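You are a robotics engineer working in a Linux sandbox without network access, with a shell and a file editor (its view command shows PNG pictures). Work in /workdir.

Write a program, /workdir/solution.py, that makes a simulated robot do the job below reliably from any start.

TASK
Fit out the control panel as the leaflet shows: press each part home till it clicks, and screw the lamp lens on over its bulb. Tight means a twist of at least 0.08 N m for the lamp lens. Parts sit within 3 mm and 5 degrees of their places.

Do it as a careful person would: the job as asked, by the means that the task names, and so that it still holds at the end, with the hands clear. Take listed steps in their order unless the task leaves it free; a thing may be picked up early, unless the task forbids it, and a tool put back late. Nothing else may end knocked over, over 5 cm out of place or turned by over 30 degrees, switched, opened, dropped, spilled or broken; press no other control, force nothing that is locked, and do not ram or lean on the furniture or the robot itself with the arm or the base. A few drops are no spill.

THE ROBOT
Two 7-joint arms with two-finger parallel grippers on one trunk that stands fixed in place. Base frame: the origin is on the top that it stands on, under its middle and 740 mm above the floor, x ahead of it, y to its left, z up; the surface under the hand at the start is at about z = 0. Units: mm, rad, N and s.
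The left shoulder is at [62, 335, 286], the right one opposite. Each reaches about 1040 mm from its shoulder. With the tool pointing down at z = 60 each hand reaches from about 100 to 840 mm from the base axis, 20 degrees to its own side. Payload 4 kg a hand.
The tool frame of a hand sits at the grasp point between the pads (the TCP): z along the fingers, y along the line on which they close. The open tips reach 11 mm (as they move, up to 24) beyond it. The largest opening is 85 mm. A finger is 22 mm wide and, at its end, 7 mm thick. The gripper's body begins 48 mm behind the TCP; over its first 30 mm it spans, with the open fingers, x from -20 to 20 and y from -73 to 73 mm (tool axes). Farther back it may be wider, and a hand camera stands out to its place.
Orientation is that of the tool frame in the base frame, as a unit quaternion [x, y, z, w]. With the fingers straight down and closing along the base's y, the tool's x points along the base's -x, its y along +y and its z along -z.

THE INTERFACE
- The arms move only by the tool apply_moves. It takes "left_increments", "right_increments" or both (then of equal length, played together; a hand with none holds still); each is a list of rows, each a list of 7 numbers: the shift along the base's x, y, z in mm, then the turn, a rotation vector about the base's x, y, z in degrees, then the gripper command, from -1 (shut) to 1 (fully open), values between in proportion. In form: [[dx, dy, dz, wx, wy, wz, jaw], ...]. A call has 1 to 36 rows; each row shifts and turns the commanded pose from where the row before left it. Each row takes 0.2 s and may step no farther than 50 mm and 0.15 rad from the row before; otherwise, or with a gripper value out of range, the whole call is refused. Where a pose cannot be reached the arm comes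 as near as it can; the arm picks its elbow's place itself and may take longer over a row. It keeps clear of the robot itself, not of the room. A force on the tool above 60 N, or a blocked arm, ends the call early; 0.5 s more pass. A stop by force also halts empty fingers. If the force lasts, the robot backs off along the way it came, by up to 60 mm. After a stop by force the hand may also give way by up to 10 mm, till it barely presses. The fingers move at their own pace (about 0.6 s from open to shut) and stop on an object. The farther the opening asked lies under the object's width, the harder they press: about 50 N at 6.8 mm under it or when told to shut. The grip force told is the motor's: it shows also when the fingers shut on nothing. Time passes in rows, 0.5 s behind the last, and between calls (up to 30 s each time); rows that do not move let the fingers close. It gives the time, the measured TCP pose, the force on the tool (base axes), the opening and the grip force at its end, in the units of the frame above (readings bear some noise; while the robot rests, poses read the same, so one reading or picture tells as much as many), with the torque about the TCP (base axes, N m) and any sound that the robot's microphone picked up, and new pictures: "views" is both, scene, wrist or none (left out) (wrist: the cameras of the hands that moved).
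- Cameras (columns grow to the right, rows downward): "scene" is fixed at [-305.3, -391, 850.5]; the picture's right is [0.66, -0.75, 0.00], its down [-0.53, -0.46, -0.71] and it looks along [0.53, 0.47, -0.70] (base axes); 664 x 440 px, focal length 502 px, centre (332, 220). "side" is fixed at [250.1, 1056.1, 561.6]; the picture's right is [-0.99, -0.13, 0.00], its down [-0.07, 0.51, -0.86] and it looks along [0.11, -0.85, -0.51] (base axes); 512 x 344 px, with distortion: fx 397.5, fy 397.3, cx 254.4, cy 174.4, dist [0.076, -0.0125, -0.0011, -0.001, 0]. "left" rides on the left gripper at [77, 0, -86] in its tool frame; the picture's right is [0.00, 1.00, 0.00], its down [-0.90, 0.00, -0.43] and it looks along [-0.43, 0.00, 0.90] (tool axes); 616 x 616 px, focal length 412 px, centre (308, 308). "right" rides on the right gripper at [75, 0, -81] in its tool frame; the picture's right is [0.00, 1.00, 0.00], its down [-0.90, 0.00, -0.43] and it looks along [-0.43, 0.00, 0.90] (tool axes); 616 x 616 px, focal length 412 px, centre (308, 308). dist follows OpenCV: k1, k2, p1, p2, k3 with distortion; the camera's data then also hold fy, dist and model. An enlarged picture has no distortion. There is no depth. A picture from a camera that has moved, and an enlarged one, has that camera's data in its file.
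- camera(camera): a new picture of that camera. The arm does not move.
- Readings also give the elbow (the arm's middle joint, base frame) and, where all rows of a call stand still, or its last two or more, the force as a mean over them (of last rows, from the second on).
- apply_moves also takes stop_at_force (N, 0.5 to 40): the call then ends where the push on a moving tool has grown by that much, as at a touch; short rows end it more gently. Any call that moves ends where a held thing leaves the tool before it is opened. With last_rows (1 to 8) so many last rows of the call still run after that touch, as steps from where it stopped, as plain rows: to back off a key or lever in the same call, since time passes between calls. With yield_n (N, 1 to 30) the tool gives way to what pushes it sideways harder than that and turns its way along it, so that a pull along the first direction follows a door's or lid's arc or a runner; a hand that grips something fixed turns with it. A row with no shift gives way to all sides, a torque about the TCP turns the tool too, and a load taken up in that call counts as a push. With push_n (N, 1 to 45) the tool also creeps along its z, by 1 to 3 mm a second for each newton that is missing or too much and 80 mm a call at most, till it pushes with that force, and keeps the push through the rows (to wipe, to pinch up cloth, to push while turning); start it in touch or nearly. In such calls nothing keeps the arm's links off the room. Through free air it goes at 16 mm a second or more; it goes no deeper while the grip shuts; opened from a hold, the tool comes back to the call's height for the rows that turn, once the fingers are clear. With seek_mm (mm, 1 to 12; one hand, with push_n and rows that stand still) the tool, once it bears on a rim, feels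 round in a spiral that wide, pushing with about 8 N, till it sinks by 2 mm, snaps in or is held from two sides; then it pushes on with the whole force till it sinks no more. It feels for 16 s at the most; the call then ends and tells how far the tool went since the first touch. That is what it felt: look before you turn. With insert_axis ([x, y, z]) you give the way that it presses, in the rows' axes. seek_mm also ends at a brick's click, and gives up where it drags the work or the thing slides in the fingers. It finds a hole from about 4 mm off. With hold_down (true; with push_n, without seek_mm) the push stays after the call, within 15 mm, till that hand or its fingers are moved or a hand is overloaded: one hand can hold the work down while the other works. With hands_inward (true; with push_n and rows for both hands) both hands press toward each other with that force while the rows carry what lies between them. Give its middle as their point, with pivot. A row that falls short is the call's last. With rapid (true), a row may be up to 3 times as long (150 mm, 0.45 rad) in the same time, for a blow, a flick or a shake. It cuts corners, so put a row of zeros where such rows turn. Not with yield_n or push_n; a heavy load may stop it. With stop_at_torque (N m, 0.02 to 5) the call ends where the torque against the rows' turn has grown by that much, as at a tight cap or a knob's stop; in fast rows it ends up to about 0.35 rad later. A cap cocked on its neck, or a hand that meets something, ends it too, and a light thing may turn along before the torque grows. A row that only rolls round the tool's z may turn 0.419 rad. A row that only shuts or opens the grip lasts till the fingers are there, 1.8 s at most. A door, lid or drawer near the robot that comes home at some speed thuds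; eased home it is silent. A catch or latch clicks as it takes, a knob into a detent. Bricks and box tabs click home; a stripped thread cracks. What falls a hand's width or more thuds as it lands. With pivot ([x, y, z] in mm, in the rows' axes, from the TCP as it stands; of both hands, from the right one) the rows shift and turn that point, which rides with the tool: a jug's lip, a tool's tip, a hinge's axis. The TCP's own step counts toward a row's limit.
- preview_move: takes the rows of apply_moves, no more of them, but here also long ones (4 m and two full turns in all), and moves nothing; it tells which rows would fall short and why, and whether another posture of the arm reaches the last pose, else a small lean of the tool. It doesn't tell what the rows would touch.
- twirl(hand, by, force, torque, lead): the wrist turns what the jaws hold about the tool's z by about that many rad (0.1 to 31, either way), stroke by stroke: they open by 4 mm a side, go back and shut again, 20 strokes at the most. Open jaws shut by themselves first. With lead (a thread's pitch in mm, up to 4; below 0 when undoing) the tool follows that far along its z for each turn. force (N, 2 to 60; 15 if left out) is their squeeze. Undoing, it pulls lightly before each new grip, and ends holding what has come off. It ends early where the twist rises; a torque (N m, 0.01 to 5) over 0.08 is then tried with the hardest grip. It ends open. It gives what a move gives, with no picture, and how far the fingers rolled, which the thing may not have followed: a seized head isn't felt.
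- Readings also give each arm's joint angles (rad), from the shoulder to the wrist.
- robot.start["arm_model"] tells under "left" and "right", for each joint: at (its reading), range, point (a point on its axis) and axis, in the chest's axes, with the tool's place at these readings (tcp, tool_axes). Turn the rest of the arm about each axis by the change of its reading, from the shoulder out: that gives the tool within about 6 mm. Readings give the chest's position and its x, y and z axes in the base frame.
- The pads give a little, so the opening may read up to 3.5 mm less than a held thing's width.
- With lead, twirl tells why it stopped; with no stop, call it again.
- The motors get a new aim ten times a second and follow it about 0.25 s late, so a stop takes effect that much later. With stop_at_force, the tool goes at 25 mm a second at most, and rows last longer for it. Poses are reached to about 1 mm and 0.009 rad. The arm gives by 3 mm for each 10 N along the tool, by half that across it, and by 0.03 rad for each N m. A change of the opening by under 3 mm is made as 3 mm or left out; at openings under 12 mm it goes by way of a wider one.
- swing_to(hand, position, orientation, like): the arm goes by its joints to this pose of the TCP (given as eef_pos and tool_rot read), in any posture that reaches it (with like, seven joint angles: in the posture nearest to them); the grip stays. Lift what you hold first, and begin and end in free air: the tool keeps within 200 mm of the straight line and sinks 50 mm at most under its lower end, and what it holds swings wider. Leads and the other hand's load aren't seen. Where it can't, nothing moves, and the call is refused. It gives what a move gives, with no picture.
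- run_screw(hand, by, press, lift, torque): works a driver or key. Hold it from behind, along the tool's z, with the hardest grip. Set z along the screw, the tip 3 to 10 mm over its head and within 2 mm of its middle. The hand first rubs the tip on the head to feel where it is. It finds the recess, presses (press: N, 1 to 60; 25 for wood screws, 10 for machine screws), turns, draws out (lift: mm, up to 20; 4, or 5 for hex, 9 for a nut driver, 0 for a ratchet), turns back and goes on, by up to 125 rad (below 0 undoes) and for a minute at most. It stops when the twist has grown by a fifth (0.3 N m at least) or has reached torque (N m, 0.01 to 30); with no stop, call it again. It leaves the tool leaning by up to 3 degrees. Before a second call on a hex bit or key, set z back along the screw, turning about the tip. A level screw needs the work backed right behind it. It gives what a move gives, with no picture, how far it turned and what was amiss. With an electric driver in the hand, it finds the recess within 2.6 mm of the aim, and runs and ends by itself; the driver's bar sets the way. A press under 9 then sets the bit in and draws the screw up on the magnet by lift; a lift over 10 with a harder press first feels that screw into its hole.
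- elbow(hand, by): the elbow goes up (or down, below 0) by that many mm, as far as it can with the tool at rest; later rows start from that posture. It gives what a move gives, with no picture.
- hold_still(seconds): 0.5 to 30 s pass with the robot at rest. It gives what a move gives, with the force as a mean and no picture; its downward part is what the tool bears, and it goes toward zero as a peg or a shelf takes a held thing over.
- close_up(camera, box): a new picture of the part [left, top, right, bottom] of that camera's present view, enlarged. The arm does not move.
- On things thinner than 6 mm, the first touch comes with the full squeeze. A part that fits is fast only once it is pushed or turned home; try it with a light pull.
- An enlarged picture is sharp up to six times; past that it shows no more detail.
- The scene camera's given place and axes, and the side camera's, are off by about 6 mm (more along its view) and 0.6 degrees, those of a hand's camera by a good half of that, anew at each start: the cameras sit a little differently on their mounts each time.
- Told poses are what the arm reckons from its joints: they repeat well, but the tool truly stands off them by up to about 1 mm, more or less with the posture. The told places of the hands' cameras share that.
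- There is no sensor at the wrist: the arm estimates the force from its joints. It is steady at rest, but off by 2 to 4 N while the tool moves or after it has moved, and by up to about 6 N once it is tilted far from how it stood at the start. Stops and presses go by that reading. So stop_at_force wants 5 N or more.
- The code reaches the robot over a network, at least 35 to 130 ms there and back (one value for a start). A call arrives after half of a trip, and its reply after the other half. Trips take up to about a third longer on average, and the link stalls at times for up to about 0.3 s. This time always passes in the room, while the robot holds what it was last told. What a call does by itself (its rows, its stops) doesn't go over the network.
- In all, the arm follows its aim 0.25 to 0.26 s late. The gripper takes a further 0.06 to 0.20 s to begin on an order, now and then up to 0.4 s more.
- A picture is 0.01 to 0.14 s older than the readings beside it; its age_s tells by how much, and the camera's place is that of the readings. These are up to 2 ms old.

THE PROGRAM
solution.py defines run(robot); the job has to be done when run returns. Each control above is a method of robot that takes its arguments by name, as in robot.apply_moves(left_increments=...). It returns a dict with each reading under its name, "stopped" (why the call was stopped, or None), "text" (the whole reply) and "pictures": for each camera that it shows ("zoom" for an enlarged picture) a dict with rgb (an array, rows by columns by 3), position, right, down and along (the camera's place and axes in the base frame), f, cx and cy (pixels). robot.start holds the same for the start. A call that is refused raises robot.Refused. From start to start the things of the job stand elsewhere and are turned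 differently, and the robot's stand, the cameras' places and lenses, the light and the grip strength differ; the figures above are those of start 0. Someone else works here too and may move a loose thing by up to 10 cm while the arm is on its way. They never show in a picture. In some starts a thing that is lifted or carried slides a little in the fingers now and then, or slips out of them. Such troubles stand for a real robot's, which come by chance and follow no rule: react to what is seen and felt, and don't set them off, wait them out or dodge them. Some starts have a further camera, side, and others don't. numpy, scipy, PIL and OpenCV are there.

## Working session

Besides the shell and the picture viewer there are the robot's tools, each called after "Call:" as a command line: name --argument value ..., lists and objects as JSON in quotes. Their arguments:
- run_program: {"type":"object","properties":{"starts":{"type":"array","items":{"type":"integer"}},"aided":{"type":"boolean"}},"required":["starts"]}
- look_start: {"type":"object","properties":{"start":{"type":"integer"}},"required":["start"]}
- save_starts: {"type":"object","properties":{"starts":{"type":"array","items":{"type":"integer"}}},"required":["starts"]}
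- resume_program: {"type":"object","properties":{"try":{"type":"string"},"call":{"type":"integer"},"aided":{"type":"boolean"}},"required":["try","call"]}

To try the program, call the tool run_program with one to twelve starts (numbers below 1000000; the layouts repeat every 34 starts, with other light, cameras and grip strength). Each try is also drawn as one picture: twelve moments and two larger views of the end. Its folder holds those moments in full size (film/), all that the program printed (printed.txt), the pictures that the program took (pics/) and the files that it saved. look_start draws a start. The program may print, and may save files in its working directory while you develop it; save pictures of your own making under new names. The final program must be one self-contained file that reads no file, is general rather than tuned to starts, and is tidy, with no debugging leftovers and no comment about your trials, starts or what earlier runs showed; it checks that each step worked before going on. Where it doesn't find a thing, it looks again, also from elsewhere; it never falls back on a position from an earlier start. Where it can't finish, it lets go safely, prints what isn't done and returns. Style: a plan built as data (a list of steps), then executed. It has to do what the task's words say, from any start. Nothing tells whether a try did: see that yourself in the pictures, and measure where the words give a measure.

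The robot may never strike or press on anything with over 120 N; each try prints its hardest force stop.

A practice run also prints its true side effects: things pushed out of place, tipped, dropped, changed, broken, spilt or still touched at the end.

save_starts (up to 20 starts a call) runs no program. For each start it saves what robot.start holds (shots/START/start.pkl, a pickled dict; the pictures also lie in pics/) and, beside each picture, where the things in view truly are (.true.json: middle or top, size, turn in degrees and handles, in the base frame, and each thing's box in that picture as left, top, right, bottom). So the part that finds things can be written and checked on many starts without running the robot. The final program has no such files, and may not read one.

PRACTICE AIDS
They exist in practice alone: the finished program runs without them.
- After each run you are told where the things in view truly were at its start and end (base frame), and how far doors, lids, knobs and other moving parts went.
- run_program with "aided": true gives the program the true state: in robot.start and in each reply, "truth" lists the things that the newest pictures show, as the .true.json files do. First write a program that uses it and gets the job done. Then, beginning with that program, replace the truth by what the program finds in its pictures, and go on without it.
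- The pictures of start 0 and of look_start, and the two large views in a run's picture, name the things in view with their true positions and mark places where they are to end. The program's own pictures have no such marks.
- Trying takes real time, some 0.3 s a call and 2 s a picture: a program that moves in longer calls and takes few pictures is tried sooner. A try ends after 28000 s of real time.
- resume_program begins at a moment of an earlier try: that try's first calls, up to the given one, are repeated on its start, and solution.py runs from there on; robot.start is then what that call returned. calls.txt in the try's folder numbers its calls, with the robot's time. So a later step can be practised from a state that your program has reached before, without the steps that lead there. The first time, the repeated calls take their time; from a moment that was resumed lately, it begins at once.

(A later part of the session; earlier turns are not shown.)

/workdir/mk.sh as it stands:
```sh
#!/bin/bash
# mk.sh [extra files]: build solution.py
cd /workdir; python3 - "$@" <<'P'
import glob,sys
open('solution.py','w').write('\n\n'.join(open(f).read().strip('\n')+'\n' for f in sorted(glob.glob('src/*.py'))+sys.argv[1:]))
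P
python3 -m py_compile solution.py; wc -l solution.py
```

Call:
run_program --starts '[2,4,9,27,14,21]' --aided true

```text
start 2: the program ran to its end; ended at 738 s after 381 calls; force stops 0; side effects: none; picture: runs/024_start2/film.png
truly, at the start (base frame, mm): porcelain fuse middle [450.0, 423.0, 12.0], turned 10.0 degrees; porcelain fuse middle [513.0, 278.0, 12.0], turned -124.0 degrees; porcelain fuse middle [422.0, 179.0, 13.0], turned 59.0 degrees; link plug middle [476.0, 63.0, 7.0], turned -108.0 degrees; link plug middle [156.0, 211.0, 7.0], turned 123.0 degrees; blue relay middle [194.0, -260.0, 11.0], turned 70.0 degrees; blue relay middle [246.0, -322.0, 11.0], turned -76.0 degrees; blue relay middle [132.0, -406.0, 11.0], turned -82.0 degrees; brake timer middle [101.0, -5.0, 22.0], turned -122.0 degrees; pilot bulb middle [282.0, -218.0, 7.0], turned -114.0 degrees; lamp lens middle [355.0, 159.0, 15.0], turned -107.0 degrees; green button head middle [161.0, 77.0, 8.0], turned -120.0 degrees; black button head middle [132.0, -267.0, 8.0], turned 80.0 degrees; red button head middle [178.0, -504.0, 12.0], turned 60.0 degrees; leaflet middle [604.0, -23.0, 133.0], turned -84.0 degrees; relay holder middle [330.0, -330.0, 9.0], turned -90.0 degrees
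truly, at the end (base frame, mm): porcelain fuse middle [450.0, 423.0, 12.0], turned 10.0 degrees; porcelain fuse middle [513.0, 278.0, 12.0], turned -124.0 degrees; porcelain fuse middle [422.0, 179.0, 13.0], turned 59.0 degrees; link plug middle [476.0, 63.0, 7.0], turned -108.0 degrees; link plug middle [156.0, 211.0, 7.0], turned 123.0 degrees; blue relay middle [194.0, -260.0, 11.0], turned 70.0 degrees; blue relay middle [246.0, -322.0, 11.0], turned -76.0 degrees; blue relay middle [132.0, -406.0, 11.0], turned -82.0 degrees; brake timer middle [101.0, -5.0, 22.0], turned -122.0 degrees; lamp lens middle [355.0, 159.0, 15.0], turned -107.0 degrees; green button head middle [244.0, 22.0, 38.0], turned -12.0 degrees; black button head middle [244.0, -58.0, 38.0], turned 170.0 degrees; red button head middle [244.0, -138.0, 42.0], turned 114.0 degrees; relay holder middle [330.0, -330.0, 9.0], turned -90.0 degrees; fuse holder middle [285.0, 290.0, 9.0], turned -90.0 degrees
The panel is fitted out. | troubles 6 calls 374

start 4: the program ran to its end; ended at 845 s after 421 calls; force stops 0; side effects: none; picture: runs/024_start4/film.png
truly, at the start (base frame, mm): porcelain fuse middle [71.0, 195.0, 12.0], turned -42.0 degrees; porcelain fuse middle [437.0, 134.0, 12.0], turned 57.0 degrees; porcelain fuse middle [492.0, 251.0, 12.0], turned 45.0 degrees; link plug middle [178.0, 137.0, 7.0], turned -116.0 degrees; link plug middle [132.0, 92.0, 7.0], turned 14.0 degrees; blue relay middle [359.0, -505.0, 11.0], turned -92.0 degrees; blue relay middle [426.0, -378.0, 11.0], turned -49.0 degrees; blue relay middle [302.0, -264.0, 11.0], turned 66.0 degrees; brake timer middle [463.0, -463.0, 22.0], turned 91.0 degrees; pilot bulb middle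 [424.0, -301.0, 7.0], turned -125.0 degrees; lamp lens middle [219.0, 374.0, 15.0], turned -138.0 degrees; green button head middle [99.0, -82.0, 8.0], turned 75.0 degrees; black button head middle [213.0, -322.0, 8.0], turned -73.0 degrees; red button head middle [154.0, -459.0, 12.0], turned -5.0 degrees; leaflet middle [587.0, -145.0, 133.0], turned -95.0 degrees; relay holder middle [330.0, -380.0, 9.0], turned -90.0 degrees
truly, at the end (base frame, mm): porcelain fuse middle [71.0, 195.0, 12.0], turned -42.0 degrees; porcelain fuse middle [437.0, 134.0, 12.0], turned 57.0 degrees; porcelain fuse middle [492.0, 251.0, 12.0], turned 45.0 degrees; link plug middle [178.0, 137.0, 7.0], turned -116.0 degrees; link plug middle [132.0, 92.0, 7.0], turned 14.0 degrees; blue relay middle [359.0, -505.0, 11.0], turned -92.0 degrees; blue relay middle [426.0, -378.0, 11.0], turned -49.0 degrees; blue relay middle [302.0, -264.0, 11.0], turned 66.0 degrees; brake timer middle [463.0, -463.0, 22.0], turned 91.0 degrees; lamp lens middle [219.0, 374.0, 15.0], turned -138.0 degrees; green button head middle [244.0, -28.0, 38.0], turned -173.0 degrees; black button head middle [244.0, -108.0, 38.0], turned 3.0 degrees; red button head middle [244.0, -188.0, 42.0], turned 35.0 degrees; relay holder middle [330.0, -380.0, 9.0], turned -90.0 degrees
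The panel is fitted out. | troubles 8 calls 411

start 9: the program crashed; ended at 2895 s after 1417 calls; force stops 0; side effects: cp black on the floor; picture: runs/024_start9/film.png
truly, at the start (base frame, mm): porcelain fuse middle [148.0, 269.0, 12.0], turned -130.0 degrees; porcelain fuse middle [331.0, 279.0, 12.0], turned -92.0 degrees; porcelain fuse middle [457.0, 199.0, 14.0], turned -22.0 degrees; link plug middle [160.0, 155.0, 7.0], turned 166.0 degrees; link plug middle [429.0, 445.0, 7.0], turned 75.0 degrees; blue relay middle [150.0, 7.0, 11.0], turned -96.0 degrees; blue relay middle [129.0, -66.0, 11.0], turned 81.0 degrees; blue relay middle [181.0, -59.0, 11.0], turned 76.0 degrees; brake timer middle [154.0, -295.0, 22.0], turned -104.0 degrees; pilot bulb middle [106.0, -168.0, 7.0], turned 74.0 degrees; lamp lens middle [52.0, 429.0, 15.0], turned 96.0 degrees; green button head middle [215.0, -177.0, 8.0], turned 85.0 degrees; black button head middle [440.0, -184.0, 8.0], turned -142.0 degrees; red button head middle [571.0, -256.0, 12.0], turned -65.0 degrees; leaflet middle [604.0, 141.0, 133.0], turned -87.0 degrees; relay holder middle [330.0, -230.0, 9.0], turned -90.0 degrees
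truly, at the end (base frame, mm): porcelain fuse middle [148.0, 269.0, 12.0], turned -130.0 degrees; porcelain fuse middle [331.0, 279.0, 12.0], turned -92.0 degrees; porcelain fuse middle [457.0, 199.0, 14.0], turned -22.0 degrees; link plug middle [160.0, 155.0, 7.0], turned 166.0 degrees; link plug middle [429.0, 445.0, 7.0], turned 75.0 degrees; blue relay middle [150.0, 7.0, 11.0], turned -96.0 degrees; blue relay middle [129.0, -66.0, 11.0], turned 81.0 degrees; blue relay middle [181.0, -59.0, 11.0], turned 76.0 degrees; brake timer middle [154.0, -295.0, 22.0], turned -104.0 degrees; pilot bulb middle [106.0, -168.0, 7.0], turned 74.0 degrees; lamp lens middle [52.0, 429.0, 15.0], turned 96.0 degrees; green button head middle [244.0, 122.0, 38.0], turned 15.0 degrees; black button head middle [673.0, 621.0, -732.0], turned -128.0 degrees; red button head middle [244.0, -38.0, 42.0], turned -57.0 degrees; fuse holder middle [287.0, 390.0, 9.0], turned -90.0 degrees; leaflet middle [604.0, 141.0, 133.0], turned -87.0 degrees
call cap

start 27: the program ran to its end; ended at 827 s after 416 calls; force stops 0; side effects: none; picture: runs/024_start27/film.png
truly, at the start (base frame, mm): porcelain fuse middle [77.0, 136.0, 12.0], turned -124.0 degrees; porcelain fuse middle [141.0, 209.0, 12.0], turned -111.0 degrees; porcelain fuse middle [450.0, 359.0, 12.0], turned 38.0 degrees; link plug middle [189.0, 299.0, 7.0], turned 175.0 degrees; link plug middle [146.0, 142.0, 7.0], turned 36.0 degrees; blue relay middle [333.0, -206.0, 11.0], turned -141.0 degrees; blue relay middle [442.0, -298.0, 11.0], turned 160.0 degrees; blue relay middle [348.0, -467.0, 11.0], turned 125.0 degrees; brake timer middle [165.0, -477.0, 22.0], turned -18.0 degrees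; pilot bulb middle [91.0, -104.0, 7.0], turned 157.0 degrees; lamp lens middle [365.0, 460.0, 15.0], turned 176.0 degrees; green button head middle [121.0, -277.0, 8.0], turned 4.0 degrees; black button head middle [228.0, -344.0, 8.0], turned -151.0 degrees; red button head middle [139.0, 38.0, 12.0], turned 175.0 degrees; leaflet middle [608.0, 75.0, 133.0], turned -88.0 degrees; relay holder middle [330.0, -330.0, 9.0], turned -90.0 degrees
truly, at the end (base frame, mm): porcelain fuse middle [77.0, 136.0, 12.0], turned -124.0 degrees; porcelain fuse middle [141.0, 209.0, 12.0], turned -111.0 degrees; porcelain fuse middle [450.0, 359.0, 12.0], turned 38.0 degrees; link plug middle [189.0, 299.0, 7.0], turned 175.0 degrees; link plug middle [146.0, 142.0, 7.0], turned 36.0 degrees; blue relay middle [333.0, -206.0, 11.0], turned -141.0 degrees; blue relay middle [442.0, -298.0, 11.0], turned 160.0 degrees; blue relay middle [348.0, -467.0, 11.0], turned 125.0 degrees; brake timer middle [165.0, -477.0, 22.0], turned -19.0 degrees; pilot bulb middle [91.0, -104.0, 7.0], turned 157.0 degrees; lamp lens middle [365.0, 460.0, 15.0], turned 176.0 degrees; green button head middle [244.0, 22.0, 38.0], turned 121.0 degrees; black button head middle [244.0, -58.0, 38.0], turned 49.0 degrees; red button head middle [244.0, -138.0, 42.0], turned -139.0 degrees; relay holder middle [330.0, -330.0, 9.0], turned -90.0 degrees; fuse holder middle [281.0, 310.0, 9.0], turned -87.0 degrees
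The panel is fitted out. | troubles 9 calls 408

start 14: the program ran to its end; ended at 768 s after 388 calls; force stops 0; side effects: none; picture: runs/024_start14/film.png
truly, at the start (base frame, mm): porcelain fuse middle [77.0, 113.0, 12.0], turned -112.0 degrees; porcelain fuse middle [361.0, 322.0, 12.0], turned 15.0 degrees; porcelain fuse middle [416.0, 188.0, 12.0], turned -18.0 degrees; link plug middle [243.0, 260.0, 7.0], turned 172.0 degrees; link plug middle [147.0, 184.0, 7.0], turned 150.0 degrees; blue relay middle [425.0, -478.0, 11.0], turned -121.0 degrees; blue relay middle [451.0, -419.0, 11.0], turned -86.0 degrees; blue relay middle [414.0, -201.0, 15.0], turned -77.0 degrees; brake timer middle [273.0, -589.0, 22.0], turned 123.0 degrees; pilot bulb middle [187.0, -366.0, 7.0], turned -176.0 degrees; lamp lens middle [430.0, 117.0, 15.0], turned 153.0 degrees; black button head middle [421.0, -566.0, 8.0], turned 40.0 degrees; red button head middle [69.0, -418.0, 12.0], turned -46.0 degrees; leaflet middle [584.0, -85.0, 133.0], turned -93.0 degrees; relay holder middle [330.0, -430.0, 9.0], turned -90.0 degrees
truly, at the end (base frame, mm): porcelain fuse middle [77.0, 113.0, 12.0], turned -112.0 degrees; porcelain fuse middle [361.0, 322.0, 12.0], turned 15.0 degrees; porcelain fuse middle [416.0, 188.0, 12.0], turned -18.0 degrees; link plug middle [243.0, 260.0, 7.0], turned 172.0 degrees; link plug middle [147.0, 184.0, 7.0], turned 150.0 degrees; blue relay middle [425.0, -478.0, 11.0], turned -121.0 degrees; blue relay middle [451.0, -419.0, 11.0], turned -86.0 degrees; blue relay middle [137.0, -46.0, 11.0], turned 45.0 degrees; brake timer middle [273.0, -589.0, 22.0], turned 123.0 degrees; pilot bulb middle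 [187.0, -366.0, 7.0], turned -176.0 degrees; lamp lens middle [430.0, 117.0, 15.0], turned 153.0 degrees; green button head middle [244.0, -78.0, 38.0], turned 47.0 degrees; black button head middle [244.0, -158.0, 38.0], turned 157.0 degrees; red button head middle [244.0, -238.0, 42.0], turned -172.0 degrees; relay holder middle [330.0, -430.0, 9.0], turned -90.0 degrees; leaflet middle [579.0, 820.0, 133.0], turned -90.0 degrees
The panel is fitted out. | troubles 9 calls 381

start 21: the program ran to its end; ended at 909 s after 462 calls; force stops 0; side effects: none; picture: runs/024_start21/film.png
truly, at the start (base frame, mm): porcelain fuse middle [601.0, 339.0, 12.0], turned 91.0 degrees; porcelain fuse middle [429.0, 381.0, 12.0], turned -6.0 degrees; porcelain fuse middle [138.0, 148.0, 12.0], turned 32.0 degrees; link plug middle [175.0, 381.0, 7.0], turned 93.0 degrees; link plug middle [190.0, 516.0, 7.0], turned -85.0 degrees; blue relay middle [163.0, -249.0, 11.0], turned 40.0 degrees; blue relay middle [389.0, -118.0, 13.0], turned -123.0 degrees; blue relay middle [451.0, -17.0, 11.0], turned 89.0 degrees; brake timer middle [456.0, -207.0, 22.0], turned 174.0 degrees; pilot bulb middle [398.0, -361.0, 7.0], turned -179.0 degrees; lamp lens middle [128.0, 244.0, 15.0], turned 125.0 degrees; green button head middle [443.0, -288.0, 8.0], turned 23.0 degrees; black button head middle [317.0, -103.0, 8.0], turned 175.0 degrees; red button head middle [142.0, -180.0, 12.0], turned -107.0 degrees; leaflet middle [601.0, 50.0, 133.0], turned -84.0 degrees; relay holder middle [330.0, -230.0, 9.0], turned -90.0 degrees
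truly, at the end (base frame, mm): porcelain fuse middle [601.0, 339.0, 12.0], turned 91.0 degrees; porcelain fuse middle [429.0, 381.0, 12.0], turned -6.0 degrees; porcelain fuse middle [138.0, 148.0, 12.0], turned 32.0 degrees; link plug middle [175.0, 381.0, 7.0], turned 93.0 degrees; link plug middle [190.0, 516.0, 7.0], turned -85.0 degrees; blue relay middle [163.0, -249.0, 11.0], turned 40.0 degrees; blue relay middle [389.0, -118.0, 13.0], turned -123.0 degrees; blue relay middle [451.0, -17.0, 11.0], turned 89.0 degrees; brake timer middle [456.0, -207.0, 22.0], turned 174.0 degrees; pilot bulb middle [398.0, -361.0, 7.0], turned -179.0 degrees; lamp lens middle [128.0, 244.0, 15.0], turned 125.0 degrees; green button head middle [244.0, 122.0, 38.0], turned 158.0 degrees; black button head middle [244.0, 42.0, 38.0], turned 142.0 degrees; red button head middle [244.0, -38.0, 42.0], turned 158.0 degrees; fuse holder middle [255.0, 427.0, 9.0], turned -76.0 degrees
The panel is fitted out. | troubles 6 calls 456
```

```bash
cd /workdir && ./mk.sh tail.py; cat rep.py; python3 rep.py 024 | cut -c1-220; grep -h "inspect .*button" runs/024_*/log.txt | grep -o "tilt [0-9]*/[0-9]*" | sort | uniq -c | sort -k1nr | tr '\n' ';'
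```

```text
2618 solution.py
"""rep.py RUNPREFIX: troubles per try"""
import sys,glob,re,itertools
for f in sorted(glob.glob(f'/workdir/runs/{sys.argv[1]}*/log.txt')):
    L=open(f).read().split('\n');print('--',f.split('/')[3],'views',sum(l.startswith('  view') for l in L),[l for l in L if l.startswith('=====')][-1].split('cpu')[-1],
      'pass',sum(' > pass' in l for l in L),'put',sum(' > put' in l for l in L),'drag',sum(' > drag' in l for l in L),'tamp',sum(' > tamp' in l for l in L),'heard',{k:sum(k in l for l in L) for k in ('thud',"'pop")if any(k in l for l in L)})
    T=[(i+1,l[4:150]) for i,l in enumerate(L) if l.startswith('!!!') and 'fitted out' not in l]
    for k,g in itertools.groupby(T,key=lambda t:t[1]):
        g=list(g);print('   ',g[0][0],f'x{len(g)}' if len(g)>1 else '',k)
    for i,l in enumerate(L):
        if 'out of reach, app' in l: print('   ',i+1,'SHORT',l[l.index('(row'):][:90] if '(row' in l else l[-90:])
        if 'passed its limit' in l: print('   ',i+1,'FORCE',l[:170])
-- 024_start14 views 57  146 call 379 pass 4 put 5 drag 0 tamp 0 heard {'thud': 6}
    102 x2 press in the green button: test drop
    188 x2 press in the black button: test drop
    234  press in the black button: the black button has left the right hand
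    315  press in the red button: the right hand finds no way to [  69. -674.   92.]
    320  press in the red button: the right hand finds no way to [ 174. -674.   92.]
    352 x2 press in the red button: test drop
-- 024_start2 views 57  151 call 372 pass 4 put 1 drag 0 tamp 0 heard {'thud': 6}
    72 x2 press in the green button: test drop
    207 x2 press in the black button: test drop
    317 x2 press in the red button: test drop
-- 024_start21 views 79  180 call 454 pass 4 put 0 drag 0 tamp 0 heard {'thud': 6}
    77 x2 press in the green button: test drop
    203 x2 press in the black button: test drop
    386 x2 press in the red button: test drop
-- 024_start27 views 65  161 call 406 pass 3 put 0 drag 0 tamp 0 heard {'thud': 6}
    65  press in the green button: the left hand met something on its way to the green button
    89 x2 press in the green button: test drop
    143  press in the green button: the green button has left the right hand
    220 x2 press in the black button: test drop
    284  press in the black button: the black button isn't where it was
    346 x2 press in the red button: test drop
    62 SHORT (row 14: the arm would meet the robot's body; short by 5.0 mm and 0.0 rad)")]
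-- 024_start4 views 64  149 call 408 pass 4 put 0 drag 0 tamp 0 heard {'thud': 6}
    78 x2 press in the green button: test drop
    144  press in the green button: the left hand met something on its way to the green button
    159  press in the green button: the right hand met something on its way to the green button
    227 x2 press in the black button: test drop
    351 x2 press in the red button: test drop
-- 024_start9 views 349  367 call 894 pass 3 put 1 drag 0 tamp 0 heard {'thud': 7}
    95 x2 press in the green button: test drop
    228 x2 press in the black button: test drop
    468 x2 press in the black button: no black button is to be seen
    696 x2 press in the red button: test drop
    795  press in the black button: the black button isn't where it was
    816  press in the black button: no room can be made at the black button
    1011  press in the black button: no black button is to be seen
    1036  press in the black button: no room can be made at the black button
    407 SHORT (row 4: the arm would meet the robot's body; short by 23.0 mm and 0.122 rad)")]
    409 SHORT (row 1: the arm would meet the robot's body; short by 23.0 mm and 0.122 rad)")]
     29 tilt 0/0;     11 tilt 84/84;      5 tilt 180/180;      5 tilt 90/90;      4 tilt 178/180;      3 tilt 83/84;      3 tilt 89/90;      2 tilt 44/46;      1 tilt 133/90;      1 tilt 19/46;      1 tilt 23/25;      1 tilt 34/180;      1 tilt 45/46;      1 tilt 47/49;      1 tilt 65/180;      1 tilt 91/180;      1 tilt 91/90;
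```

```bash
cd /workdir; sed -n 134,160p runs/024_start4/log.txt | cut -c1-200; echo; sed -n 56,66p runs/024_start27/log.txt | cut -c1-260; sed -n 132,144p runs/024_start27/log.txt | cut -c1-220
```

```text
  find_parts v26-28 1s green button [342. 135.  13.] 1.23 MISSING [] FAINT []
 > pick_up green button [342. 135.  13.] None
  [142 308s] apply left d[0. 0. 0.] n1 jaw58  -> [432.7 377.7 237.7] F[-0.  0. -1.] w58.4/0  
  [143 312s] apply left d[-108.2 -245.5 -138.7] n17 jaw58  -> [323.4 132.4  97.5] F[ 0.  0. -0.] w58.4/0  
  view 29 left [342. 135.  13.]
  inspect green button v[29] trust 1.35 share 0.90 moved [-0.4 -0.8  0.5] turned 0.7 TRUTH off [-1.1 -0.9  1.3] tilt 84/84 
  [146 315s] apply left d[ 2.5 -1.3  2.5] n1 jaw58  -> [326.7 131.1 100.3] F[ 1.  0. -0.] w58.4/0  
  [147 316s] apply left d[0. 0. 0.] n1 jaw33  -> [326.7 131.1 100.2] F[ 1.  0. -0.] w33.1/0  
  [148 320s] apply left d[  6.9   1.6 -69.8] n15 jaw33 {'stop_at_force': 9} -> [332.8 132.   34.9] F[-0. -1.  1.] w33.1/0 stopped in row 15 (left hand): TOUCH; the commanded pose now l 
  grasp green button left w27 merit 0.59 fits False slant 6 RAISED
!!! press in the green button: the left hand met something on its way to the green button
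  [150 324s] apply left d[-1.6 -0.3 14.9] n3 jaw33 {'stop_at_force': 25} -> [332.  132.2  50. ] F[ 1.  1. -2.] w33.1/0  
  [151 325s] apply left d[-5.8 -0.5 50. ] n2 jaw33  -> [326.2 132.  100.1] F[ 0.  0. -0.] w33.1/0  
 > pick_up green button [342. 134.  14.] None
  [152 327s] apply right d[0. 0. 0.] n1 jaw58  -> [ 329.7 -560.1  339.8] F[ 2. -1.  0.] w58.0/0  
  [153 332s] apply left d[  3.8 428.  240.4] n13 jaw33  -> [330.8 559.2 340.2] F[-0.  0. -0.] w33.1/0  
  [154 334s] swing right   -> [ 546.2 -196.7  437.9] F[-1. -1. -1.] w58.0/0  
  [155 337s] swing right   -> [440.7  61.8 562.2] F[ 1.  1. -1.] w58.0/0  
  [156 342s] swing right   -> [325.4 131.3  99.5] F[-0. -1.  2.] w58.0/0  
  view 30 right [342. 134.  14.]
  inspect green button v[30] trust 1.36 share 0.91 moved [ 0.1 -0.1 -0.5] turned 0.2 TRUTH off [-1.3 -1.1  1.3] tilt 84/84 
  [159 345s] apply right d[0.  0.1 0.5] n1 jaw58  -> [326.1 131.7 100.9] F[1. 1. 0.] w58.0/0  
  [160 346s] apply right d[0. 0. 0.] n1 jaw33  -> [326.  131.7 100.8] F[1. 1. 0.] w32.8/0  
  [161 350s] apply right d[  7.4   0.8 -70.4] n15 jaw33 {'stop_at_force': 9} -> [332.6 133.   35.6] F[0. 2. 2.] w32.8/0 stopped in row 15 (right hand): TOUCH; the commanded pose now  
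  grasp green button right w27 merit 0.59 fits False slant 6 RAISED
!!! press in the green button: the right hand met something on its way to the green button
  [163 354s] apply right d[-1.6 -0.3 14.9] n3 jaw33 {'stop_at_force': 25} -> [331.4 133.   50.7] F[0. 1. 0.] w32.8/0  

  [70 160s] apply left d[0. 0. 0.] n1 jaw58  -> [330.  560.1 340.1] F[-0.  0.  2.] w58.4/0  
  [71 166s] apply left d[-185.6 -827.3 -244.6] n23 jaw58  -> [ 144.1 -267.4   96.4] F[-0. -0.  1.] w58.4/0  
  view 19 left [ 121. -278.    8.]
  inspect green button v[19] trust 1.42 share 0.97 moved [0.7 1.8 0.7] turned 1.4 TRUTH off [0.4 0.4 0.1] tilt 0/0 
  [74 170s] apply left d[-2.   2.6 -0.1] n1 jaw58  -> [ 141.5 -264.4   95.8] F[-0.  0.  2.] w58.4/0  
  [75 171s] apply left d[0. 0. 0.] n1 jaw43  -> [ 141.6 -264.4   95.8] F[ 0. -0.  2.] w43.2/0  
  [76 174s] apply left d[-15.2  -9.4 -67. ] n14 jaw43 {'stop_at_force': 9} -> [ 127.6 -273.4   34.1] F[-1.  0.  1.] w43.2/0  [('left hand out of reach, approached as far as the arm can', "row 14 (row 14: the arm would meet the robot's body; short by 5.0 mm and
   JOINTS [ 1.1   1.   -0.46  1.31  0.19  0.81 -1.99] [-0.3  -0.12  0.1   1.73  0.01  1.54 -1.17]
  grasp green button left w27 merit 0.51 fits True slant 15 RAISED
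!!! press in the green button: the left hand met something on its way to the green button
  [78 178s] apply left d[ 3.4  1.9 14.5] n3 jaw43 {'stop_at_force': 25} -> [ 131.2 -271.9   49.1] F[-1.  0.  1.] w43.2/0  
  [137 288s] swing right   -> [ 419.3 -460.    91.8] F[ 0. -0.  1.] w58.4/0  
  view 29 right [ 497. -387.   14.]
  inspect green button v[28, 29] trust 1.48 share 0.95 moved [ 1.8  2.  -1. ] turned 0.2 TRUTH off [-0.8 -2.4  1.3] tilt 84/84 
  [140 292s] apply right d[2.1 2.5 0.2] n1 jaw58  -> [ 421.4 -458.1   91.9] F[ 1. -1.  1.] w58.4/0  
  [141 292s] apply right d[0. 0. 0.] n1 jaw43  -> [ 421.4 -458.2   91.9] F[1. 0. 2.] w43.2/0  
  [142 297s] apply right d[ 63.1  59.9 -63.5] n22 jaw43 {'stop_at_force': 9} -> [ 485.4 -398.9   28.5] F[1. 1. 2.] w43.2/0  
  [143 299s] apply right d[0. 0. 0.] n1 jaw0  -> [ 485.6 -398.9   28.3] F[1. 1. 2.] w26.9/52  
  grasp green button right w27 merit 0.42 fits True slant 54 None
  [144 300s] apply right d[-8.8 -8.3  8.9] n3 jaw0 {'stop_at_force': 25} -> [ 476.5 -406.5   37.5] F[0. 1. 2.] w26.9/52  
  [145 301s] apply right d[-54.1 -52.   54.6] n3 jaw0  -> [ 422.6 -458.4   92.4] F[-0.  1.  1.] w26.9/52  
  [146 303s] swing right   -> [ 432.5 -411.7   97.4] F[1. 3. 2.] w0.0/42 stopped (right hand): the held thing left the tool; the commanded pose is now the measured one 
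!!! press in the green button: the green button has left the right hand
  LOSE green button [ 444. -399.   81.]
```

```bash
cd /workdir && sed -n 222,236p runs/024_start14/log.txt | cut -c1-220; sed -n 306,335p runs/024_start14/log.txt | cut -c1-160; grep -n " > \|grasp " runs/024_start14/log.txt | cut -c1-100 | tail -32
```

```text
  [216 450s] apply right d[0. 0. 0.] n1 jaw58  -> [ 132.9 -528.9  236.3] F[ 1. -0.  1.] w58.0/0  
  [217 453s] swing right   -> [  -5.4 -575.9   95.7] F[ 2. -1.  2.] w58.0/0  
  view 38 right [  13. -563.    7.]
  inspect black button v[38] trust 1.26 share 0.96 moved [0.5 1.1 0.3] turned 4.1 TRUTH off [-1.  -0.7  0.1] tilt 0/0 
  [220 456s] apply right d[-1.2  2.4  0.7] n1 jaw58  -> [  -6.8 -573.2   96.7] F[ 1. -3.  2.] w58.0/0  
  [221 457s] apply right d[0. 0. 0.] n1 jaw43  -> [  -6.8 -573.3   96.6] F[ 1. -3.  2.] w42.8/0  
  [222 461s] apply right d[ 15.9   8.8 -67.8] n15 jaw43 {'stop_at_force': 9} -> [  10.  -564.5   28.5] F[ 1. -2.  2.] w42.8/0  
  [223 462s] apply right d[0. 0. 0.] n1 jaw0  -> [  10.  -564.6   28.7] F[ 1. -2.  3.] w26.8/56  
  grasp black button right w27 merit 0.51 fits True slant 15 None
  [224 463s] apply right d[-3.4 -1.9 14.5] n3 jaw0 {'stop_at_force': 25} -> [   6.5 -566.4   43.7] F[ 1. -1.  0.] w26.8/56  
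  [225 464s] apply right d[-12.3  -7.3  52.9] n2 jaw0  -> [  -6.  -573.3   96.8] F[ 1. -2.  1.] w26.8/56  
  [226 466s] swing right   -> [  66.8 -576.2   96.1] F[ 0. -0.  1.] w0.0/42 stopped (right hand): the held thing left the tool; the commanded pose is now the measured one 
!!! press in the black button: the black button has left the right hand
  LOSE black button [  69. -572.   76.]
  [228 470s] apply right d[ -6.9  -2.8 140.4] n4 jaw0  -> [  58.8 -578.6  237.1] F[ 2. -1. -1.] w0.0/43  
  [292 593s] apply right d[  0.9  65.6 -66. ] n19 jaw56 {'stop_at_force': 9} -> [  67.6 -426.8   25.2] F[3. 0. 3.] w55.5/0  
  [293 595s] apply right d[0. 0. 0.] n1 jaw0  -> [  67.8 -427.    25.3] F[4. 0. 3.] w40.0/56  
  grasp red button right w40 merit 0.50 fits False slant 45 None
  [294 596s] apply right d[ -0.  -10.6  10.6] n3 jaw0 {'stop_at_force': 25} -> [  67.7 -438.    36.2] F[4. 1. 2.] w40.0/56  
  [295 597s] apply right d[  0.1 -56.1  56.2] n2 jaw0  -> [  67.8 -494.    92.8] F[3. 1. 2.] w40.0/57  
 > pass_over red button [  68. -486.   79.] right
 > put_down red button [  68. -486.   79.] right
  [296 600s] apply left d[0.3 0.3 0.2] n1 jaw85  -> [329.7 559.7 339.7] F[-0.  0.  1.] w84.8/0  
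  [297 602s] apply left d[0.3 0.3 0.3] n1 jaw85  -> [330.5 560.5 339.6] F[-1.  0.  0.] w84.8/0  
!!! press in the red button: the right hand finds no way to [  69. -674.   92.]
 > pass_over red button [  68. -485.   79.] right
 > put_down red button [  68. -485.   79.] right
  [299 608s] apply left d[-0.5 -0.4  0.4] n1 jaw85  -> [329.7 559.8 340.4] F[-1.  0.  1.] w84.8/0  
  [300 609s] apply left d[ 0.3  0.2 -0.4] n1 jaw85  -> [330.3 560.6 339.8] F[-2.  1.  0.] w84.8/0  
!!! press in the red button: the right hand finds no way to [ 174. -674.   92.]
 > pass_over red button [  68. -485.   79.] right
 > put_down red button [  68. -485.   79.] right
  [302 617s] swing right   -> [  56.3 -567.   170.3] F[ 2. -2.  1.] w40.0/57  
  [303 618s] swing right   -> [  47.1 -620.9   92. ] F[ 1. -3.  2.] w40.0/56  
  [304 622s] apply right d[ 58.8  -0.  -59.4] n17 jaw0 {'stop_at_force': 8} -> [ 106.8 -620.5   31.9] F[-0. -3.  2.] w40.0/56  
  [305 624s] apply right d[ 6.2 -0.4 -7.9] n6 jaw0 {'stop_at_force': 6} -> [ 112.6 -621.4   25.2] F[ 0. -2.  2.] w40.0/56  
  [306 626s] apply right d[0. 0. 0.] n1 jaw50  -> [ 112.4 -621.3   24.4] F[ 0. -2.  1.] w50.0/0  
  [307 627s] apply right d[-10.6  -0.   10.6] n3 jaw50 {'stop_at_force': 25} -> [ 101.3 -621.4   35. ] F[ 2. -2.  1.] w50.0/0  
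  [308 628s] apply right d[-55.4   0.1  56.2] n2 jaw50  -> [  46.4 -620.6   91.3] F[ 0. -3.  1.] w50.0/0  
 > pick_up red button [ 121. -621.   12.] None
  [309 630s] apply right d[0. 0. 0.] n1 jaw58  -> [  46.3 -620.8   91.1] F[ 0. -3.  1.] w58.0/0  
  [310 632s] apply right d[ 55.4 -11.7   5.2] n6 jaw58  -> [ 102.1 -633.5   96.4] F[ 1. -0.  2.] w58.0/0  
  view 48 right [ 121. -621.   12.]
  inspect red button v[48] trust 1.42 share 0.94 moved [ 1.1 -1.1 -0. ] turned 0.7 TRUTH off [-1.   0.5  0. ] tilt 0/0 
  [313 636s] apply right d[ 1.3 -0.1 -1.3] n1 jaw58  -> [ 103.1 -633.    95.2] F[-1. -2.  1.] w58.0/0  
77: > pick_up green button [ 149. -159.    6.] None
89:  grasp green button left w27 merit 0.59 fits True slant 0 None
114: > pick_up green button [ 265. -743.   14.] None
125:  grasp green button right w27 merit 0.42 fits True slant 61 None
146: > pick_up green button [ 199. -548.    4.] None
155:  grasp green button right w27 merit 0.51 fits True slant 15 None
172: > pick_up black button [ 422. -567.    9.] None
181:  grasp black button right w27 merit 0.59 fits True slant 0 None
196: > pick_up black button [  97. -511.    5.] None
205:  grasp black button right w27 merit 0.51 fits True slant 15 None
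221: > pick_up black button [  13. -563.    7.] None
230:  grasp black button right w27 merit 0.51 fits True slant 15 None
244: > pick_up black button [ 114. -548.   13.] None
260:  grasp black button right w27 merit 0.42 fits True slant 54 None
263: > pass_over black button [  34. -589.   79.] right
264: > put_down black button [  34. -589.   79.] right
272: > pick_up black button [ 122. -622.   10.] None
281:  grasp black button right w27 merit 0.59 fits True slant 0 None
298: > pick_up red button [  69. -420.   12.] None
308:  grasp red button right w40 merit 0.50 fits False slant 45 None
311: > pass_over red button [  68. -486.   79.] right
312: > put_down red button [  68. -486.   79.] right
316: > pass_over red button [  68. -485.   79.] right
317: > put_down red button [  68. -485.   79.] right
321: > pass_over red button [  68. -485.   79.] right
322: > put_down red button [  68. -485.   79.] right
330: > pick_up red button [ 121. -621.   12.] None
339:  grasp red button right w40 merit 0.52 fits True slant 15 None
360: > pick_up red button [ 222. -436.   18.] None
370:  grasp red button right w40 merit 0.50 fits True slant 14 None
385: > pick_up red button [ 187. -443.    9.] None
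396:  grasp red button right w40 merit 0.50 fits True slant 30 None
```

Call:
run_program --starts '[33,102,103,104,105,106,107,108]' --aided true

```text
start 33: the program ran to its end; ended at 1085 s after 576 calls; force stops 0; side effects: none; picture: runs/025_start33/film.png
truly, at the start (base frame, mm): porcelain fuse middle [313.0, 539.0, 12.0], turned -9.0 degrees; porcelain fuse middle [449.0, 450.0, 12.0], turned 103.0 degrees; porcelain fuse middle [430.0, 281.0, 13.0], turned 48.0 degrees; link plug middle [185.0, 207.0, 7.0], turned -126.0 degrees; link plug middle [452.0, 348.0, 7.0], turned 163.0 degrees; blue relay middle [302.0, -355.0, 11.0], turned 129.0 degrees; blue relay middle [232.0, -382.0, 11.0], turned -64.0 degrees; blue relay middle [444.0, -167.0, 11.0], turned 180.0 degrees; brake timer middle [474.0, -322.0, 22.0], turned 101.0 degrees; pilot bulb middle [488.0, -236.0, 7.0], turned -55.0 degrees; lamp lens middle [229.0, 280.0, 15.0], turned 8.0 degrees; green button head middle [106.0, -77.0, 8.0], turned -116.0 degrees; black button head middle [139.0, -177.0, 8.0], turned -143.0 degrees; red button head middle [211.0, -200.0, 12.0], turned 170.0 degrees; relay holder middle [330.0, -230.0, 9.0], turned -90.0 degrees; leaflet middle [597.0, 47.0, 133.0], turned -87.0 degrees
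truly, at the end (base frame, mm): porcelain fuse middle [388.0, 205.0, 35.0], turned -90.0 degrees; porcelain fuse middle [388.0, 153.0, 35.0], turned 90.0 degrees; porcelain fuse middle [388.0, 101.0, 35.0], turned 90.0 degrees; link plug middle [388.0, -38.0, 30.0], turned 90.0 degrees; link plug middle [388.0, 32.0, 30.0], turned 90.0 degrees; blue relay middle [310.0, 205.0, 40.0], turned -90.0 degrees; blue relay middle [310.0, 149.0, 40.0], turned -90.0 degrees; brake timer middle [310.0, -4.0, 47.0], turned -90.0 degrees; lamp lens middle [244.0, 202.0, 46.0], turned 96.0 degrees; green button head middle [244.0, 122.0, 38.0], turned -56.0 degrees; black button head middle [244.0, 42.0, 38.0], turned -112.0 degrees; red button head middle [244.0, -38.0, 42.0], turned -160.0 degrees; fuse holder middle [285.0, 390.0, 9.0], turned -90.0 degrees
The panel is fitted out. | troubles 1 calls 573

start 102: the program ran to its end; ended at 1148 s after 585 calls; force stops 0; side effects: none; picture: runs/025_start102/film.png
truly, at the start (base frame, mm): porcelain fuse middle [413.0, 554.0, 12.0], turned 123.0 degrees; porcelain fuse middle [343.0, 365.0, 12.0], turned -103.0 degrees; porcelain fuse middle [103.0, 153.0, 12.0], turned -21.0 degrees; link plug middle [453.0, 594.0, 7.0], turned 174.0 degrees; link plug middle [216.0, 383.0, 7.0], turned -153.0 degrees; blue relay middle [169.0, 120.0, 11.0], turned -109.0 degrees; blue relay middle [163.0, -100.0, 11.0], turned 33.0 degrees; blue relay middle [140.0, 7.0, 11.0], turned -145.0 degrees; brake timer middle [461.0, 53.0, 29.0], turned -4.0 degrees; pilot bulb middle [317.0, -9.0, 7.0], turned -18.0 degrees; lamp lens middle [494.0, 404.0, 15.0], turned -157.0 degrees; green button head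 middle [209.0, -39.0, 8.0], turned 46.0 degrees; black button head middle [111.0, -223.0, 8.0], turned -9.0 degrees; red button head middle [301.0, -313.0, 12.0], turned -109.0 degrees; relay holder middle [330.0, -130.0, 9.0], turned -90.0 degrees; leaflet middle [581.0, 143.0, 133.0], turned -90.0 degrees
truly, at the end (base frame, mm): porcelain fuse middle [388.0, 305.0, 35.0], turned -90.0 degrees; porcelain fuse middle [388.0, 253.0, 35.0], turned 90.0 degrees; porcelain fuse middle [388.0, 201.0, 35.0], turned -90.0 degrees; link plug middle [388.0, 132.0, 30.0], turned 90.0 degrees; link plug middle [388.0, 62.0, 30.0], turned 90.0 degrees; blue relay middle [310.0, 249.0, 41.0], turned 90.0 degrees; blue relay middle [310.0, 193.0, 40.0], turned -90.0 degrees; blue relay middle [310.0, 305.0, 40.0], turned 90.0 degrees; brake timer middle [310.0, 96.0, 47.0], turned -90.0 degrees; pilot bulb middle [244.0, 302.0, 42.0], turned -150.0 degrees; lamp lens middle [244.0, 302.0, 46.0], turned -163.0 degrees; green button head middle [244.0, 222.0, 38.0], turned 46.0 degrees; black button head middle [244.0, 142.0, 38.0], turned 142.0 degrees; red button head middle [244.0, 62.0, 42.0], turned -109.0 degrees; fuse holder middle [285.0, 490.0, 9.0], turned -90.0 degrees; leaflet middle [569.0, -750.0, 133.0], turned -90.0 degrees
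The panel is fitted out. | troubles 2 calls 579

start 103: the program ran to its end; ended at 2265 s after 1137 calls; force stops 0; side effects: none; picture: runs/025_start103/film.png
truly, at the start (base frame, mm): porcelain fuse middle [253.0, 339.0, 12.0], turned 40.0 degrees; porcelain fuse middle [107.0, -102.0, 12.0], turned -28.0 degrees; porcelain fuse middle [21.0, 128.0, 12.0], turned 167.0 degrees; link plug middle [133.0, 142.0, 7.0], turned 90.0 degrees; link plug middle [491.0, 201.0, 7.0], turned -111.0 degrees; blue relay middle [408.0, -521.0, 11.0], turned 70.0 degrees; blue relay middle [170.0, -157.0, 11.0], turned 84.0 degrees; blue relay middle [152.0, -492.0, 11.0], turned -12.0 degrees; brake timer middle [421.0, -358.0, 22.0], turned 73.0 degrees; pilot bulb middle [322.0, -255.0, 15.0], turned 117.0 degrees; lamp lens middle [424.0, 167.0, 15.0], turned 41.0 degrees; green button head middle [456.0, -446.0, 8.0], turned 64.0 degrees; black button head middle [298.0, -315.0, 8.0], turned 143.0 degrees; red button head middle [285.0, -579.0, 12.0], turned -40.0 degrees; leaflet middle [574.0, -179.0, 133.0], turned -90.0 degrees; relay holder middle [330.0, -430.0, 9.0], turned -90.0 degrees
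truly, at the end (base frame, mm): porcelain fuse middle [388.0, -47.0, 35.0], turned 90.0 degrees; porcelain fuse middle [388.0, 5.0, 35.0], turned 90.0 degrees; porcelain fuse middle [388.0, -99.0, 35.0], turned 90.0 degrees; link plug middle [388.0, -238.0, 30.0], turned 90.0 degrees; link plug middle [388.0, -168.0, 31.0], turned 90.0 degrees; blue relay middle [311.0, -107.0, 40.0], turned 90.0 degrees; blue relay middle [310.0, 5.0, 40.0], turned 90.0 degrees; blue relay middle [310.0, -51.0, 40.0], turned -90.0 degrees; brake timer middle [310.0, -204.0, 47.0], turned -90.0 degrees; pilot bulb middle [244.0, 2.0, 42.0], turned -87.0 degrees; lamp lens middle [244.0, 2.0, 46.0], turned 90.0 degrees; green button head middle [244.0, -78.0, 38.0], turned 155.0 degrees; black button head middle [244.0, -158.0, 38.0], turned 141.0 degrees; red button head middle [244.0, -238.0, 42.0], turned -11.0 degrees; relay holder middle [330.0, -430.0, 9.0], turned -90.0 degrees; leaflet middle [579.0, 820.0, 133.0], turned -90.0 degrees
The panel is fitted out. | troubles 4 calls 1136

start 104: the program ran to its end; ended at 1186 s after 606 calls; force stops 0; side effects: none; picture: runs/025_start104/film.png
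truly, at the start (base frame, mm): porcelain fuse middle [450.0, 423.0, 12.0], turned 10.0 degrees; porcelain fuse middle [513.0, 278.0, 12.0], turned -124.0 degrees; porcelain fuse middle [422.0, 179.0, 13.0], turned 59.0 degrees; link plug middle [476.0, 63.0, 7.0], turned -108.0 degrees; link plug middle [156.0, 211.0, 7.0], turned 123.0 degrees; blue relay middle [194.0, -260.0, 11.0], turned 70.0 degrees; blue relay middle [246.0, -322.0, 11.0], turned -76.0 degrees; blue relay middle [132.0, -406.0, 11.0], turned -82.0 degrees; brake timer middle [101.0, -5.0, 22.0], turned -122.0 degrees; pilot bulb middle [282.0, -218.0, 7.0], turned -114.0 degrees; lamp lens middle [355.0, 159.0, 15.0], turned -107.0 degrees; green button head middle [161.0, 77.0, 8.0], turned -120.0 degrees; black button head middle [132.0, -267.0, 8.0], turned 80.0 degrees; red button head middle [178.0, -504.0, 12.0], turned 60.0 degrees; leaflet middle [604.0, -23.0, 133.0], turned -84.0 degrees; relay holder middle [330.0, -330.0, 9.0], turned -90.0 degrees
truly, at the end (base frame, mm): porcelain fuse middle [388.0, 1.0, 35.0], turned -90.0 degrees; porcelain fuse middle [388.0, 105.0, 35.0], turned -90.0 degrees; porcelain fuse middle [388.0, 53.0, 35.0], turned -90.0 degrees; link plug middle [388.0, -138.0, 30.0], turned -90.0 degrees; link plug middle [388.0, -68.0, 30.0], turned 90.0 degrees; blue relay middle [310.0, 105.0, 40.0], turned 90.0 degrees; blue relay middle [310.0, 49.0, 40.0], turned -90.0 degrees; blue relay middle [310.0, -7.0, 40.0], turned -90.0 degrees; brake timer middle [310.0, -104.0, 47.0], turned -90.0 degrees; pilot bulb middle [244.0, 102.0, 42.0], turned -107.0 degrees; lamp lens middle [244.0, 102.0, 46.0], turned 173.0 degrees; green button head middle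 [244.0, 22.0, 38.0], turned -90.0 degrees; black button head middle [244.0, -58.0, 38.0], turned 109.0 degrees; red button head middle [244.0, -138.0, 42.0], turned 121.0 degrees; relay holder middle [330.0, -330.0, 9.0], turned -90.0 degrees; fuse holder middle [285.0, 290.0, 9.0], turned -90.0 degrees
The panel is fitted out. | troubles 1 calls 602

start 105: the program ran to its end; ended at 1264 s after 621 calls; force stops 0; side effects: none; picture: runs/025_start105/film.png
truly, at the start (base frame, mm): porcelain fuse middle [491.0, 289.0, 12.0], turned 172.0 degrees; porcelain fuse middle [163.0, 12.0, 12.0], turned -121.0 degrees; porcelain fuse middle [421.0, 228.0, 12.0], turned -35.0 degrees; link plug middle [160.0, 327.0, 7.0], turned 115.0 degrees; link plug middle [236.0, 422.0, 7.0], turned -65.0 degrees; blue relay middle [234.0, -388.0, 11.0], turned 79.0 degrees; blue relay middle [451.0, -398.0, 11.0], turned -116.0 degrees; blue relay middle [351.0, -200.0, 11.0], turned -150.0 degrees; brake timer middle [121.0, -96.0, 22.0], turned 39.0 degrees; pilot bulb middle [241.0, -451.0, 7.0], turned 103.0 degrees; lamp lens middle [111.0, 257.0, 15.0], turned -79.0 degrees; green button head middle [230.0, -320.0, 8.0], turned -27.0 degrees; black button head middle [102.0, -193.0, 8.0], turned -31.0 degrees; red button head middle [221.0, -226.0, 12.0], turned 107.0 degrees; leaflet middle [578.0, -112.0, 133.0], turned -96.0 degrees; relay holder middle [330.0, -330.0, 9.0], turned -90.0 degrees
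truly, at the end (base frame, mm): porcelain fuse middle [388.0, 53.0, 35.0], turned -90.0 degrees; porcelain fuse middle [388.0, 105.0, 35.0], turned 90.0 degrees; porcelain fuse middle [388.0, 1.0, 35.0], turned 90.0 degrees; link plug middle [388.0, -138.0, 30.0], turned 90.0 degrees; link plug middle [388.0, -68.0, 31.0], turned 90.0 degrees; blue relay middle [310.0, -7.0, 40.0], turned -90.0 degrees; blue relay middle [310.0, 105.0, 40.0], turned -90.0 degrees; blue relay middle [310.0, 49.0, 40.0], turned -90.0 degrees; brake timer middle [310.0, -104.0, 47.0], turned -90.0 degrees; lamp lens middle [244.0, 102.0, 46.0], turned -98.0 degrees; green button head middle [244.0, 22.0, 38.0], turned 2.0 degrees; black button head middle [244.0, -58.0, 38.0], turned -1.0 degrees; red button head middle [244.0, -138.0, 42.0], turned 76.0 degrees; relay holder middle [331.0, -330.0, 9.0], turned -89.0 degrees; fuse holder middle [285.0, 290.0, 9.0], turned -90.0 degrees
The panel is fitted out. | troubles 0 calls 619

start 106: the program ran to its end; ended at 1211 s after 596 calls; force stops 0; side effects: none; picture: runs/025_start106/film.png
truly, at the start (base frame, mm): porcelain fuse middle [71.0, 195.0, 12.0], turned -42.0 degrees; porcelain fuse middle [437.0, 134.0, 12.0], turned 57.0 degrees; porcelain fuse middle [492.0, 251.0, 12.0], turned 45.0 degrees; link plug middle [178.0, 137.0, 7.0], turned -116.0 degrees; link plug middle [132.0, 92.0, 7.0], turned 14.0 degrees; blue relay middle [359.0, -505.0, 11.0], turned -92.0 degrees; blue relay middle [426.0, -378.0, 11.0], turned -49.0 degrees; blue relay middle [302.0, -264.0, 11.0], turned 66.0 degrees; brake timer middle [463.0, -463.0, 22.0], turned 91.0 degrees; pilot bulb middle [424.0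, -301.0, 7.0], turned -125.0 degrees; lamp lens middle [219.0, 374.0, 15.0], turned -138.0 degrees; green button head middle [99.0, -82.0, 8.0], turned 75.0 degrees; black button head middle [213.0, -322.0, 8.0], turned -73.0 degrees; red button head middle [154.0, -459.0, 12.0], turned -5.0 degrees; leaflet middle [587.0, -145.0, 133.0], turned -95.0 degrees; relay holder middle [330.0, -380.0, 9.0], turned -90.0 degrees
truly, at the end (base frame, mm): porcelain fuse middle [388.0, 3.0, 35.0], turned -90.0 degrees; porcelain fuse middle [388.0, 55.0, 35.0], turned 90.0 degrees; link plug middle [388.0, -188.0, 30.0], turned -90.0 degrees; blue relay middle [310.0, -57.0, 40.0], turned -90.0 degrees; blue relay middle [310.0, 55.0, 40.0], turned -90.0 degrees; blue relay middle [310.0, -1.0, 40.0], turned -90.0 degrees; brake timer middle [310.0, -154.0, 47.0], turned -90.0 degrees; lamp lens middle [244.0, 52.0, 46.0], turned 91.0 degrees; green button head middle [244.0, -28.0, 38.0], turned 105.0 degrees; black button head middle [244.0, -108.0, 38.0], turned -43.0 degrees; red button head middle [244.0, -188.0, 42.0], turned 25.0 degrees; relay holder middle [330.0, -380.0, 9.0], turned -90.0 degrees
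The panel is fitted out. | troubles 1 calls 594

start 107: the program ran to its end; ended at 1356 s after 684 calls; force stops 0; side effects: none; picture: runs/025_start107/film.png
truly, at the start (base frame, mm): porcelain fuse middle [350.0, 208.0, 12.0], turned -114.0 degrees; porcelain fuse middle [343.0, -31.0, 12.0], turned -110.0 degrees; porcelain fuse middle [67.0, -81.0, 12.0], turned -148.0 degrees; link plug middle [160.0, -134.0, 7.0], turned 28.0 degrees; link plug middle [471.0, 61.0, 7.0], turned -32.0 degrees; blue relay middle [207.0, -401.0, 17.0], turned -95.0 degrees; blue relay middle [303.0, -250.0, 19.0], turned 153.0 degrees; blue relay middle [169.0, -464.0, 11.0], turned -97.0 degrees; brake timer middle [293.0, -681.0, 22.0], turned 3.0 degrees; pilot bulb middle [501.0, -592.0, 7.0], turned -119.0 degrees; lamp lens middle [275.0, -34.0, 15.0], turned -154.0 degrees; green button head middle [148.0, -359.0, 8.0], turned 103.0 degrees; black button head middle [105.0, -619.0, 8.0], turned 22.0 degrees; red button head middle [47.0, -509.0, 12.0], turned 10.0 degrees; leaflet middle [598.0, -255.0, 133.0], turned -93.0 degrees; relay holder middle [330.0, -530.0, 9.0], turned -90.0 degrees
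truly, at the end (base frame, mm): porcelain fuse middle [388.0, -199.0, 35.0], turned 90.0 degrees; porcelain fuse middle [388.0, -95.0, 35.0], turned -90.0 degrees; porcelain fuse middle [388.0, -147.0, 35.0], turned 90.0 degrees; link plug middle [388.0, -338.0, 30.0], turned 90.0 degrees; link plug middle [388.0, -268.0, 30.0], turned 90.0 degrees; blue relay middle [310.0, -95.0, 40.0], turned 90.0 degrees; blue relay middle [310.0, -207.0, 40.0], turned 90.0 degrees; blue relay middle [310.0, -151.0, 40.0], turned 90.0 degrees; brake timer middle [310.0, -304.0, 47.0], turned -90.0 degrees; pilot bulb middle [244.0, -98.0, 42.0], turned 180.0 degrees; lamp lens middle [244.0, -98.0, 46.0], turned -167.0 degrees; green button head middle [244.0, -178.0, 38.0], turned 104.0 degrees; black button head middle [244.0, -258.0, 38.0], turned 108.0 degrees; red button head middle [244.0, -338.0, 42.0], turned 101.0 degrees; relay holder middle [330.0, -530.0, 9.0], turned -90.0 degrees; leaflet middle [579.0, 720.0, 133.0], turned -90.0 degrees
The panel is fitted out. | troubles 1 calls 679

start 108: the program ran to its end; ended at 1195 s after 610 calls; force stops 0; side effects: none; picture: runs/025_start108/film.png
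truly, at the start (base frame, mm): porcelain fuse middle [418.0, 299.0, 12.0], turned 111.0 degrees; porcelain fuse middle [220.0, 389.0, 12.0], turned -40.0 degrees; porcelain fuse middle [235.0, 128.0, 12.0], turned -130.0 degrees; link plug middle [445.0, 189.0, 7.0], turned 38.0 degrees; link plug middle [129.0, 26.0, 7.0], turned 46.0 degrees; blue relay middle [319.0, -249.0, 11.0], turned -178.0 degrees; blue relay middle [362.0, -117.0, 25.0], turned 0.0 degrees; blue relay middle [104.0, -465.0, 11.0], turned 52.0 degrees; brake timer middle [398.0, -530.0, 22.0], turned 46.0 degrees; pilot bulb middle [173.0, -270.0, 7.0], turned -28.0 degrees; lamp lens middle [56.0, 102.0, 15.0], turned 97.0 degrees; green button head middle [100.0, -536.0, 8.0], turned 143.0 degrees; black button head middle [92.0, -52.0, 8.0], turned -74.0 degrees; red button head middle [69.0, -185.0, 12.0], turned -64.0 degrees; leaflet middle [534.0, -99.0, 133.0], turned -81.0 degrees; fuse holder middle [235.0, 240.0, 9.0], turned -90.0 degrees
truly, at the end (base frame, mm): porcelain fuse middle [338.0, 3.0, 35.0], turned 90.0 degrees; porcelain fuse middle [338.0, -49.0, 35.0], turned 90.0 degrees; porcelain fuse middle [338.0, 55.0, 35.0], turned -90.0 degrees; link plug middle [338.0, -118.0, 30.0], turned 90.0 degrees; link plug middle [338.0, -188.0, 30.0], turned 90.0 degrees; blue relay middle [260.0, 55.0, 40.0], turned -90.0 degrees; blue relay middle [260.0, -1.0, 40.0], turned 90.0 degrees; blue relay middle [260.0, -57.0, 40.0], turned -90.0 degrees; brake timer middle [260.0, -154.0, 47.0], turned -90.0 degrees; pilot bulb middle [194.0, 52.0, 42.0], turned 149.0 degrees; lamp lens middle [194.0, 52.0, 46.0], turned -177.0 degrees; green button head middle [194.0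, -28.0, 38.0], turned -129.0 degrees; black button head middle [194.0, -108.0, 38.0], turned -104.0 degrees; red button head middle [194.0, -188.0, 42.0], turned -5.0 degrees; relay holder middle [280.0, -380.0, 9.0], turned -90.0 degrees
The panel is fitted out. | troubles 0 calls 600
```

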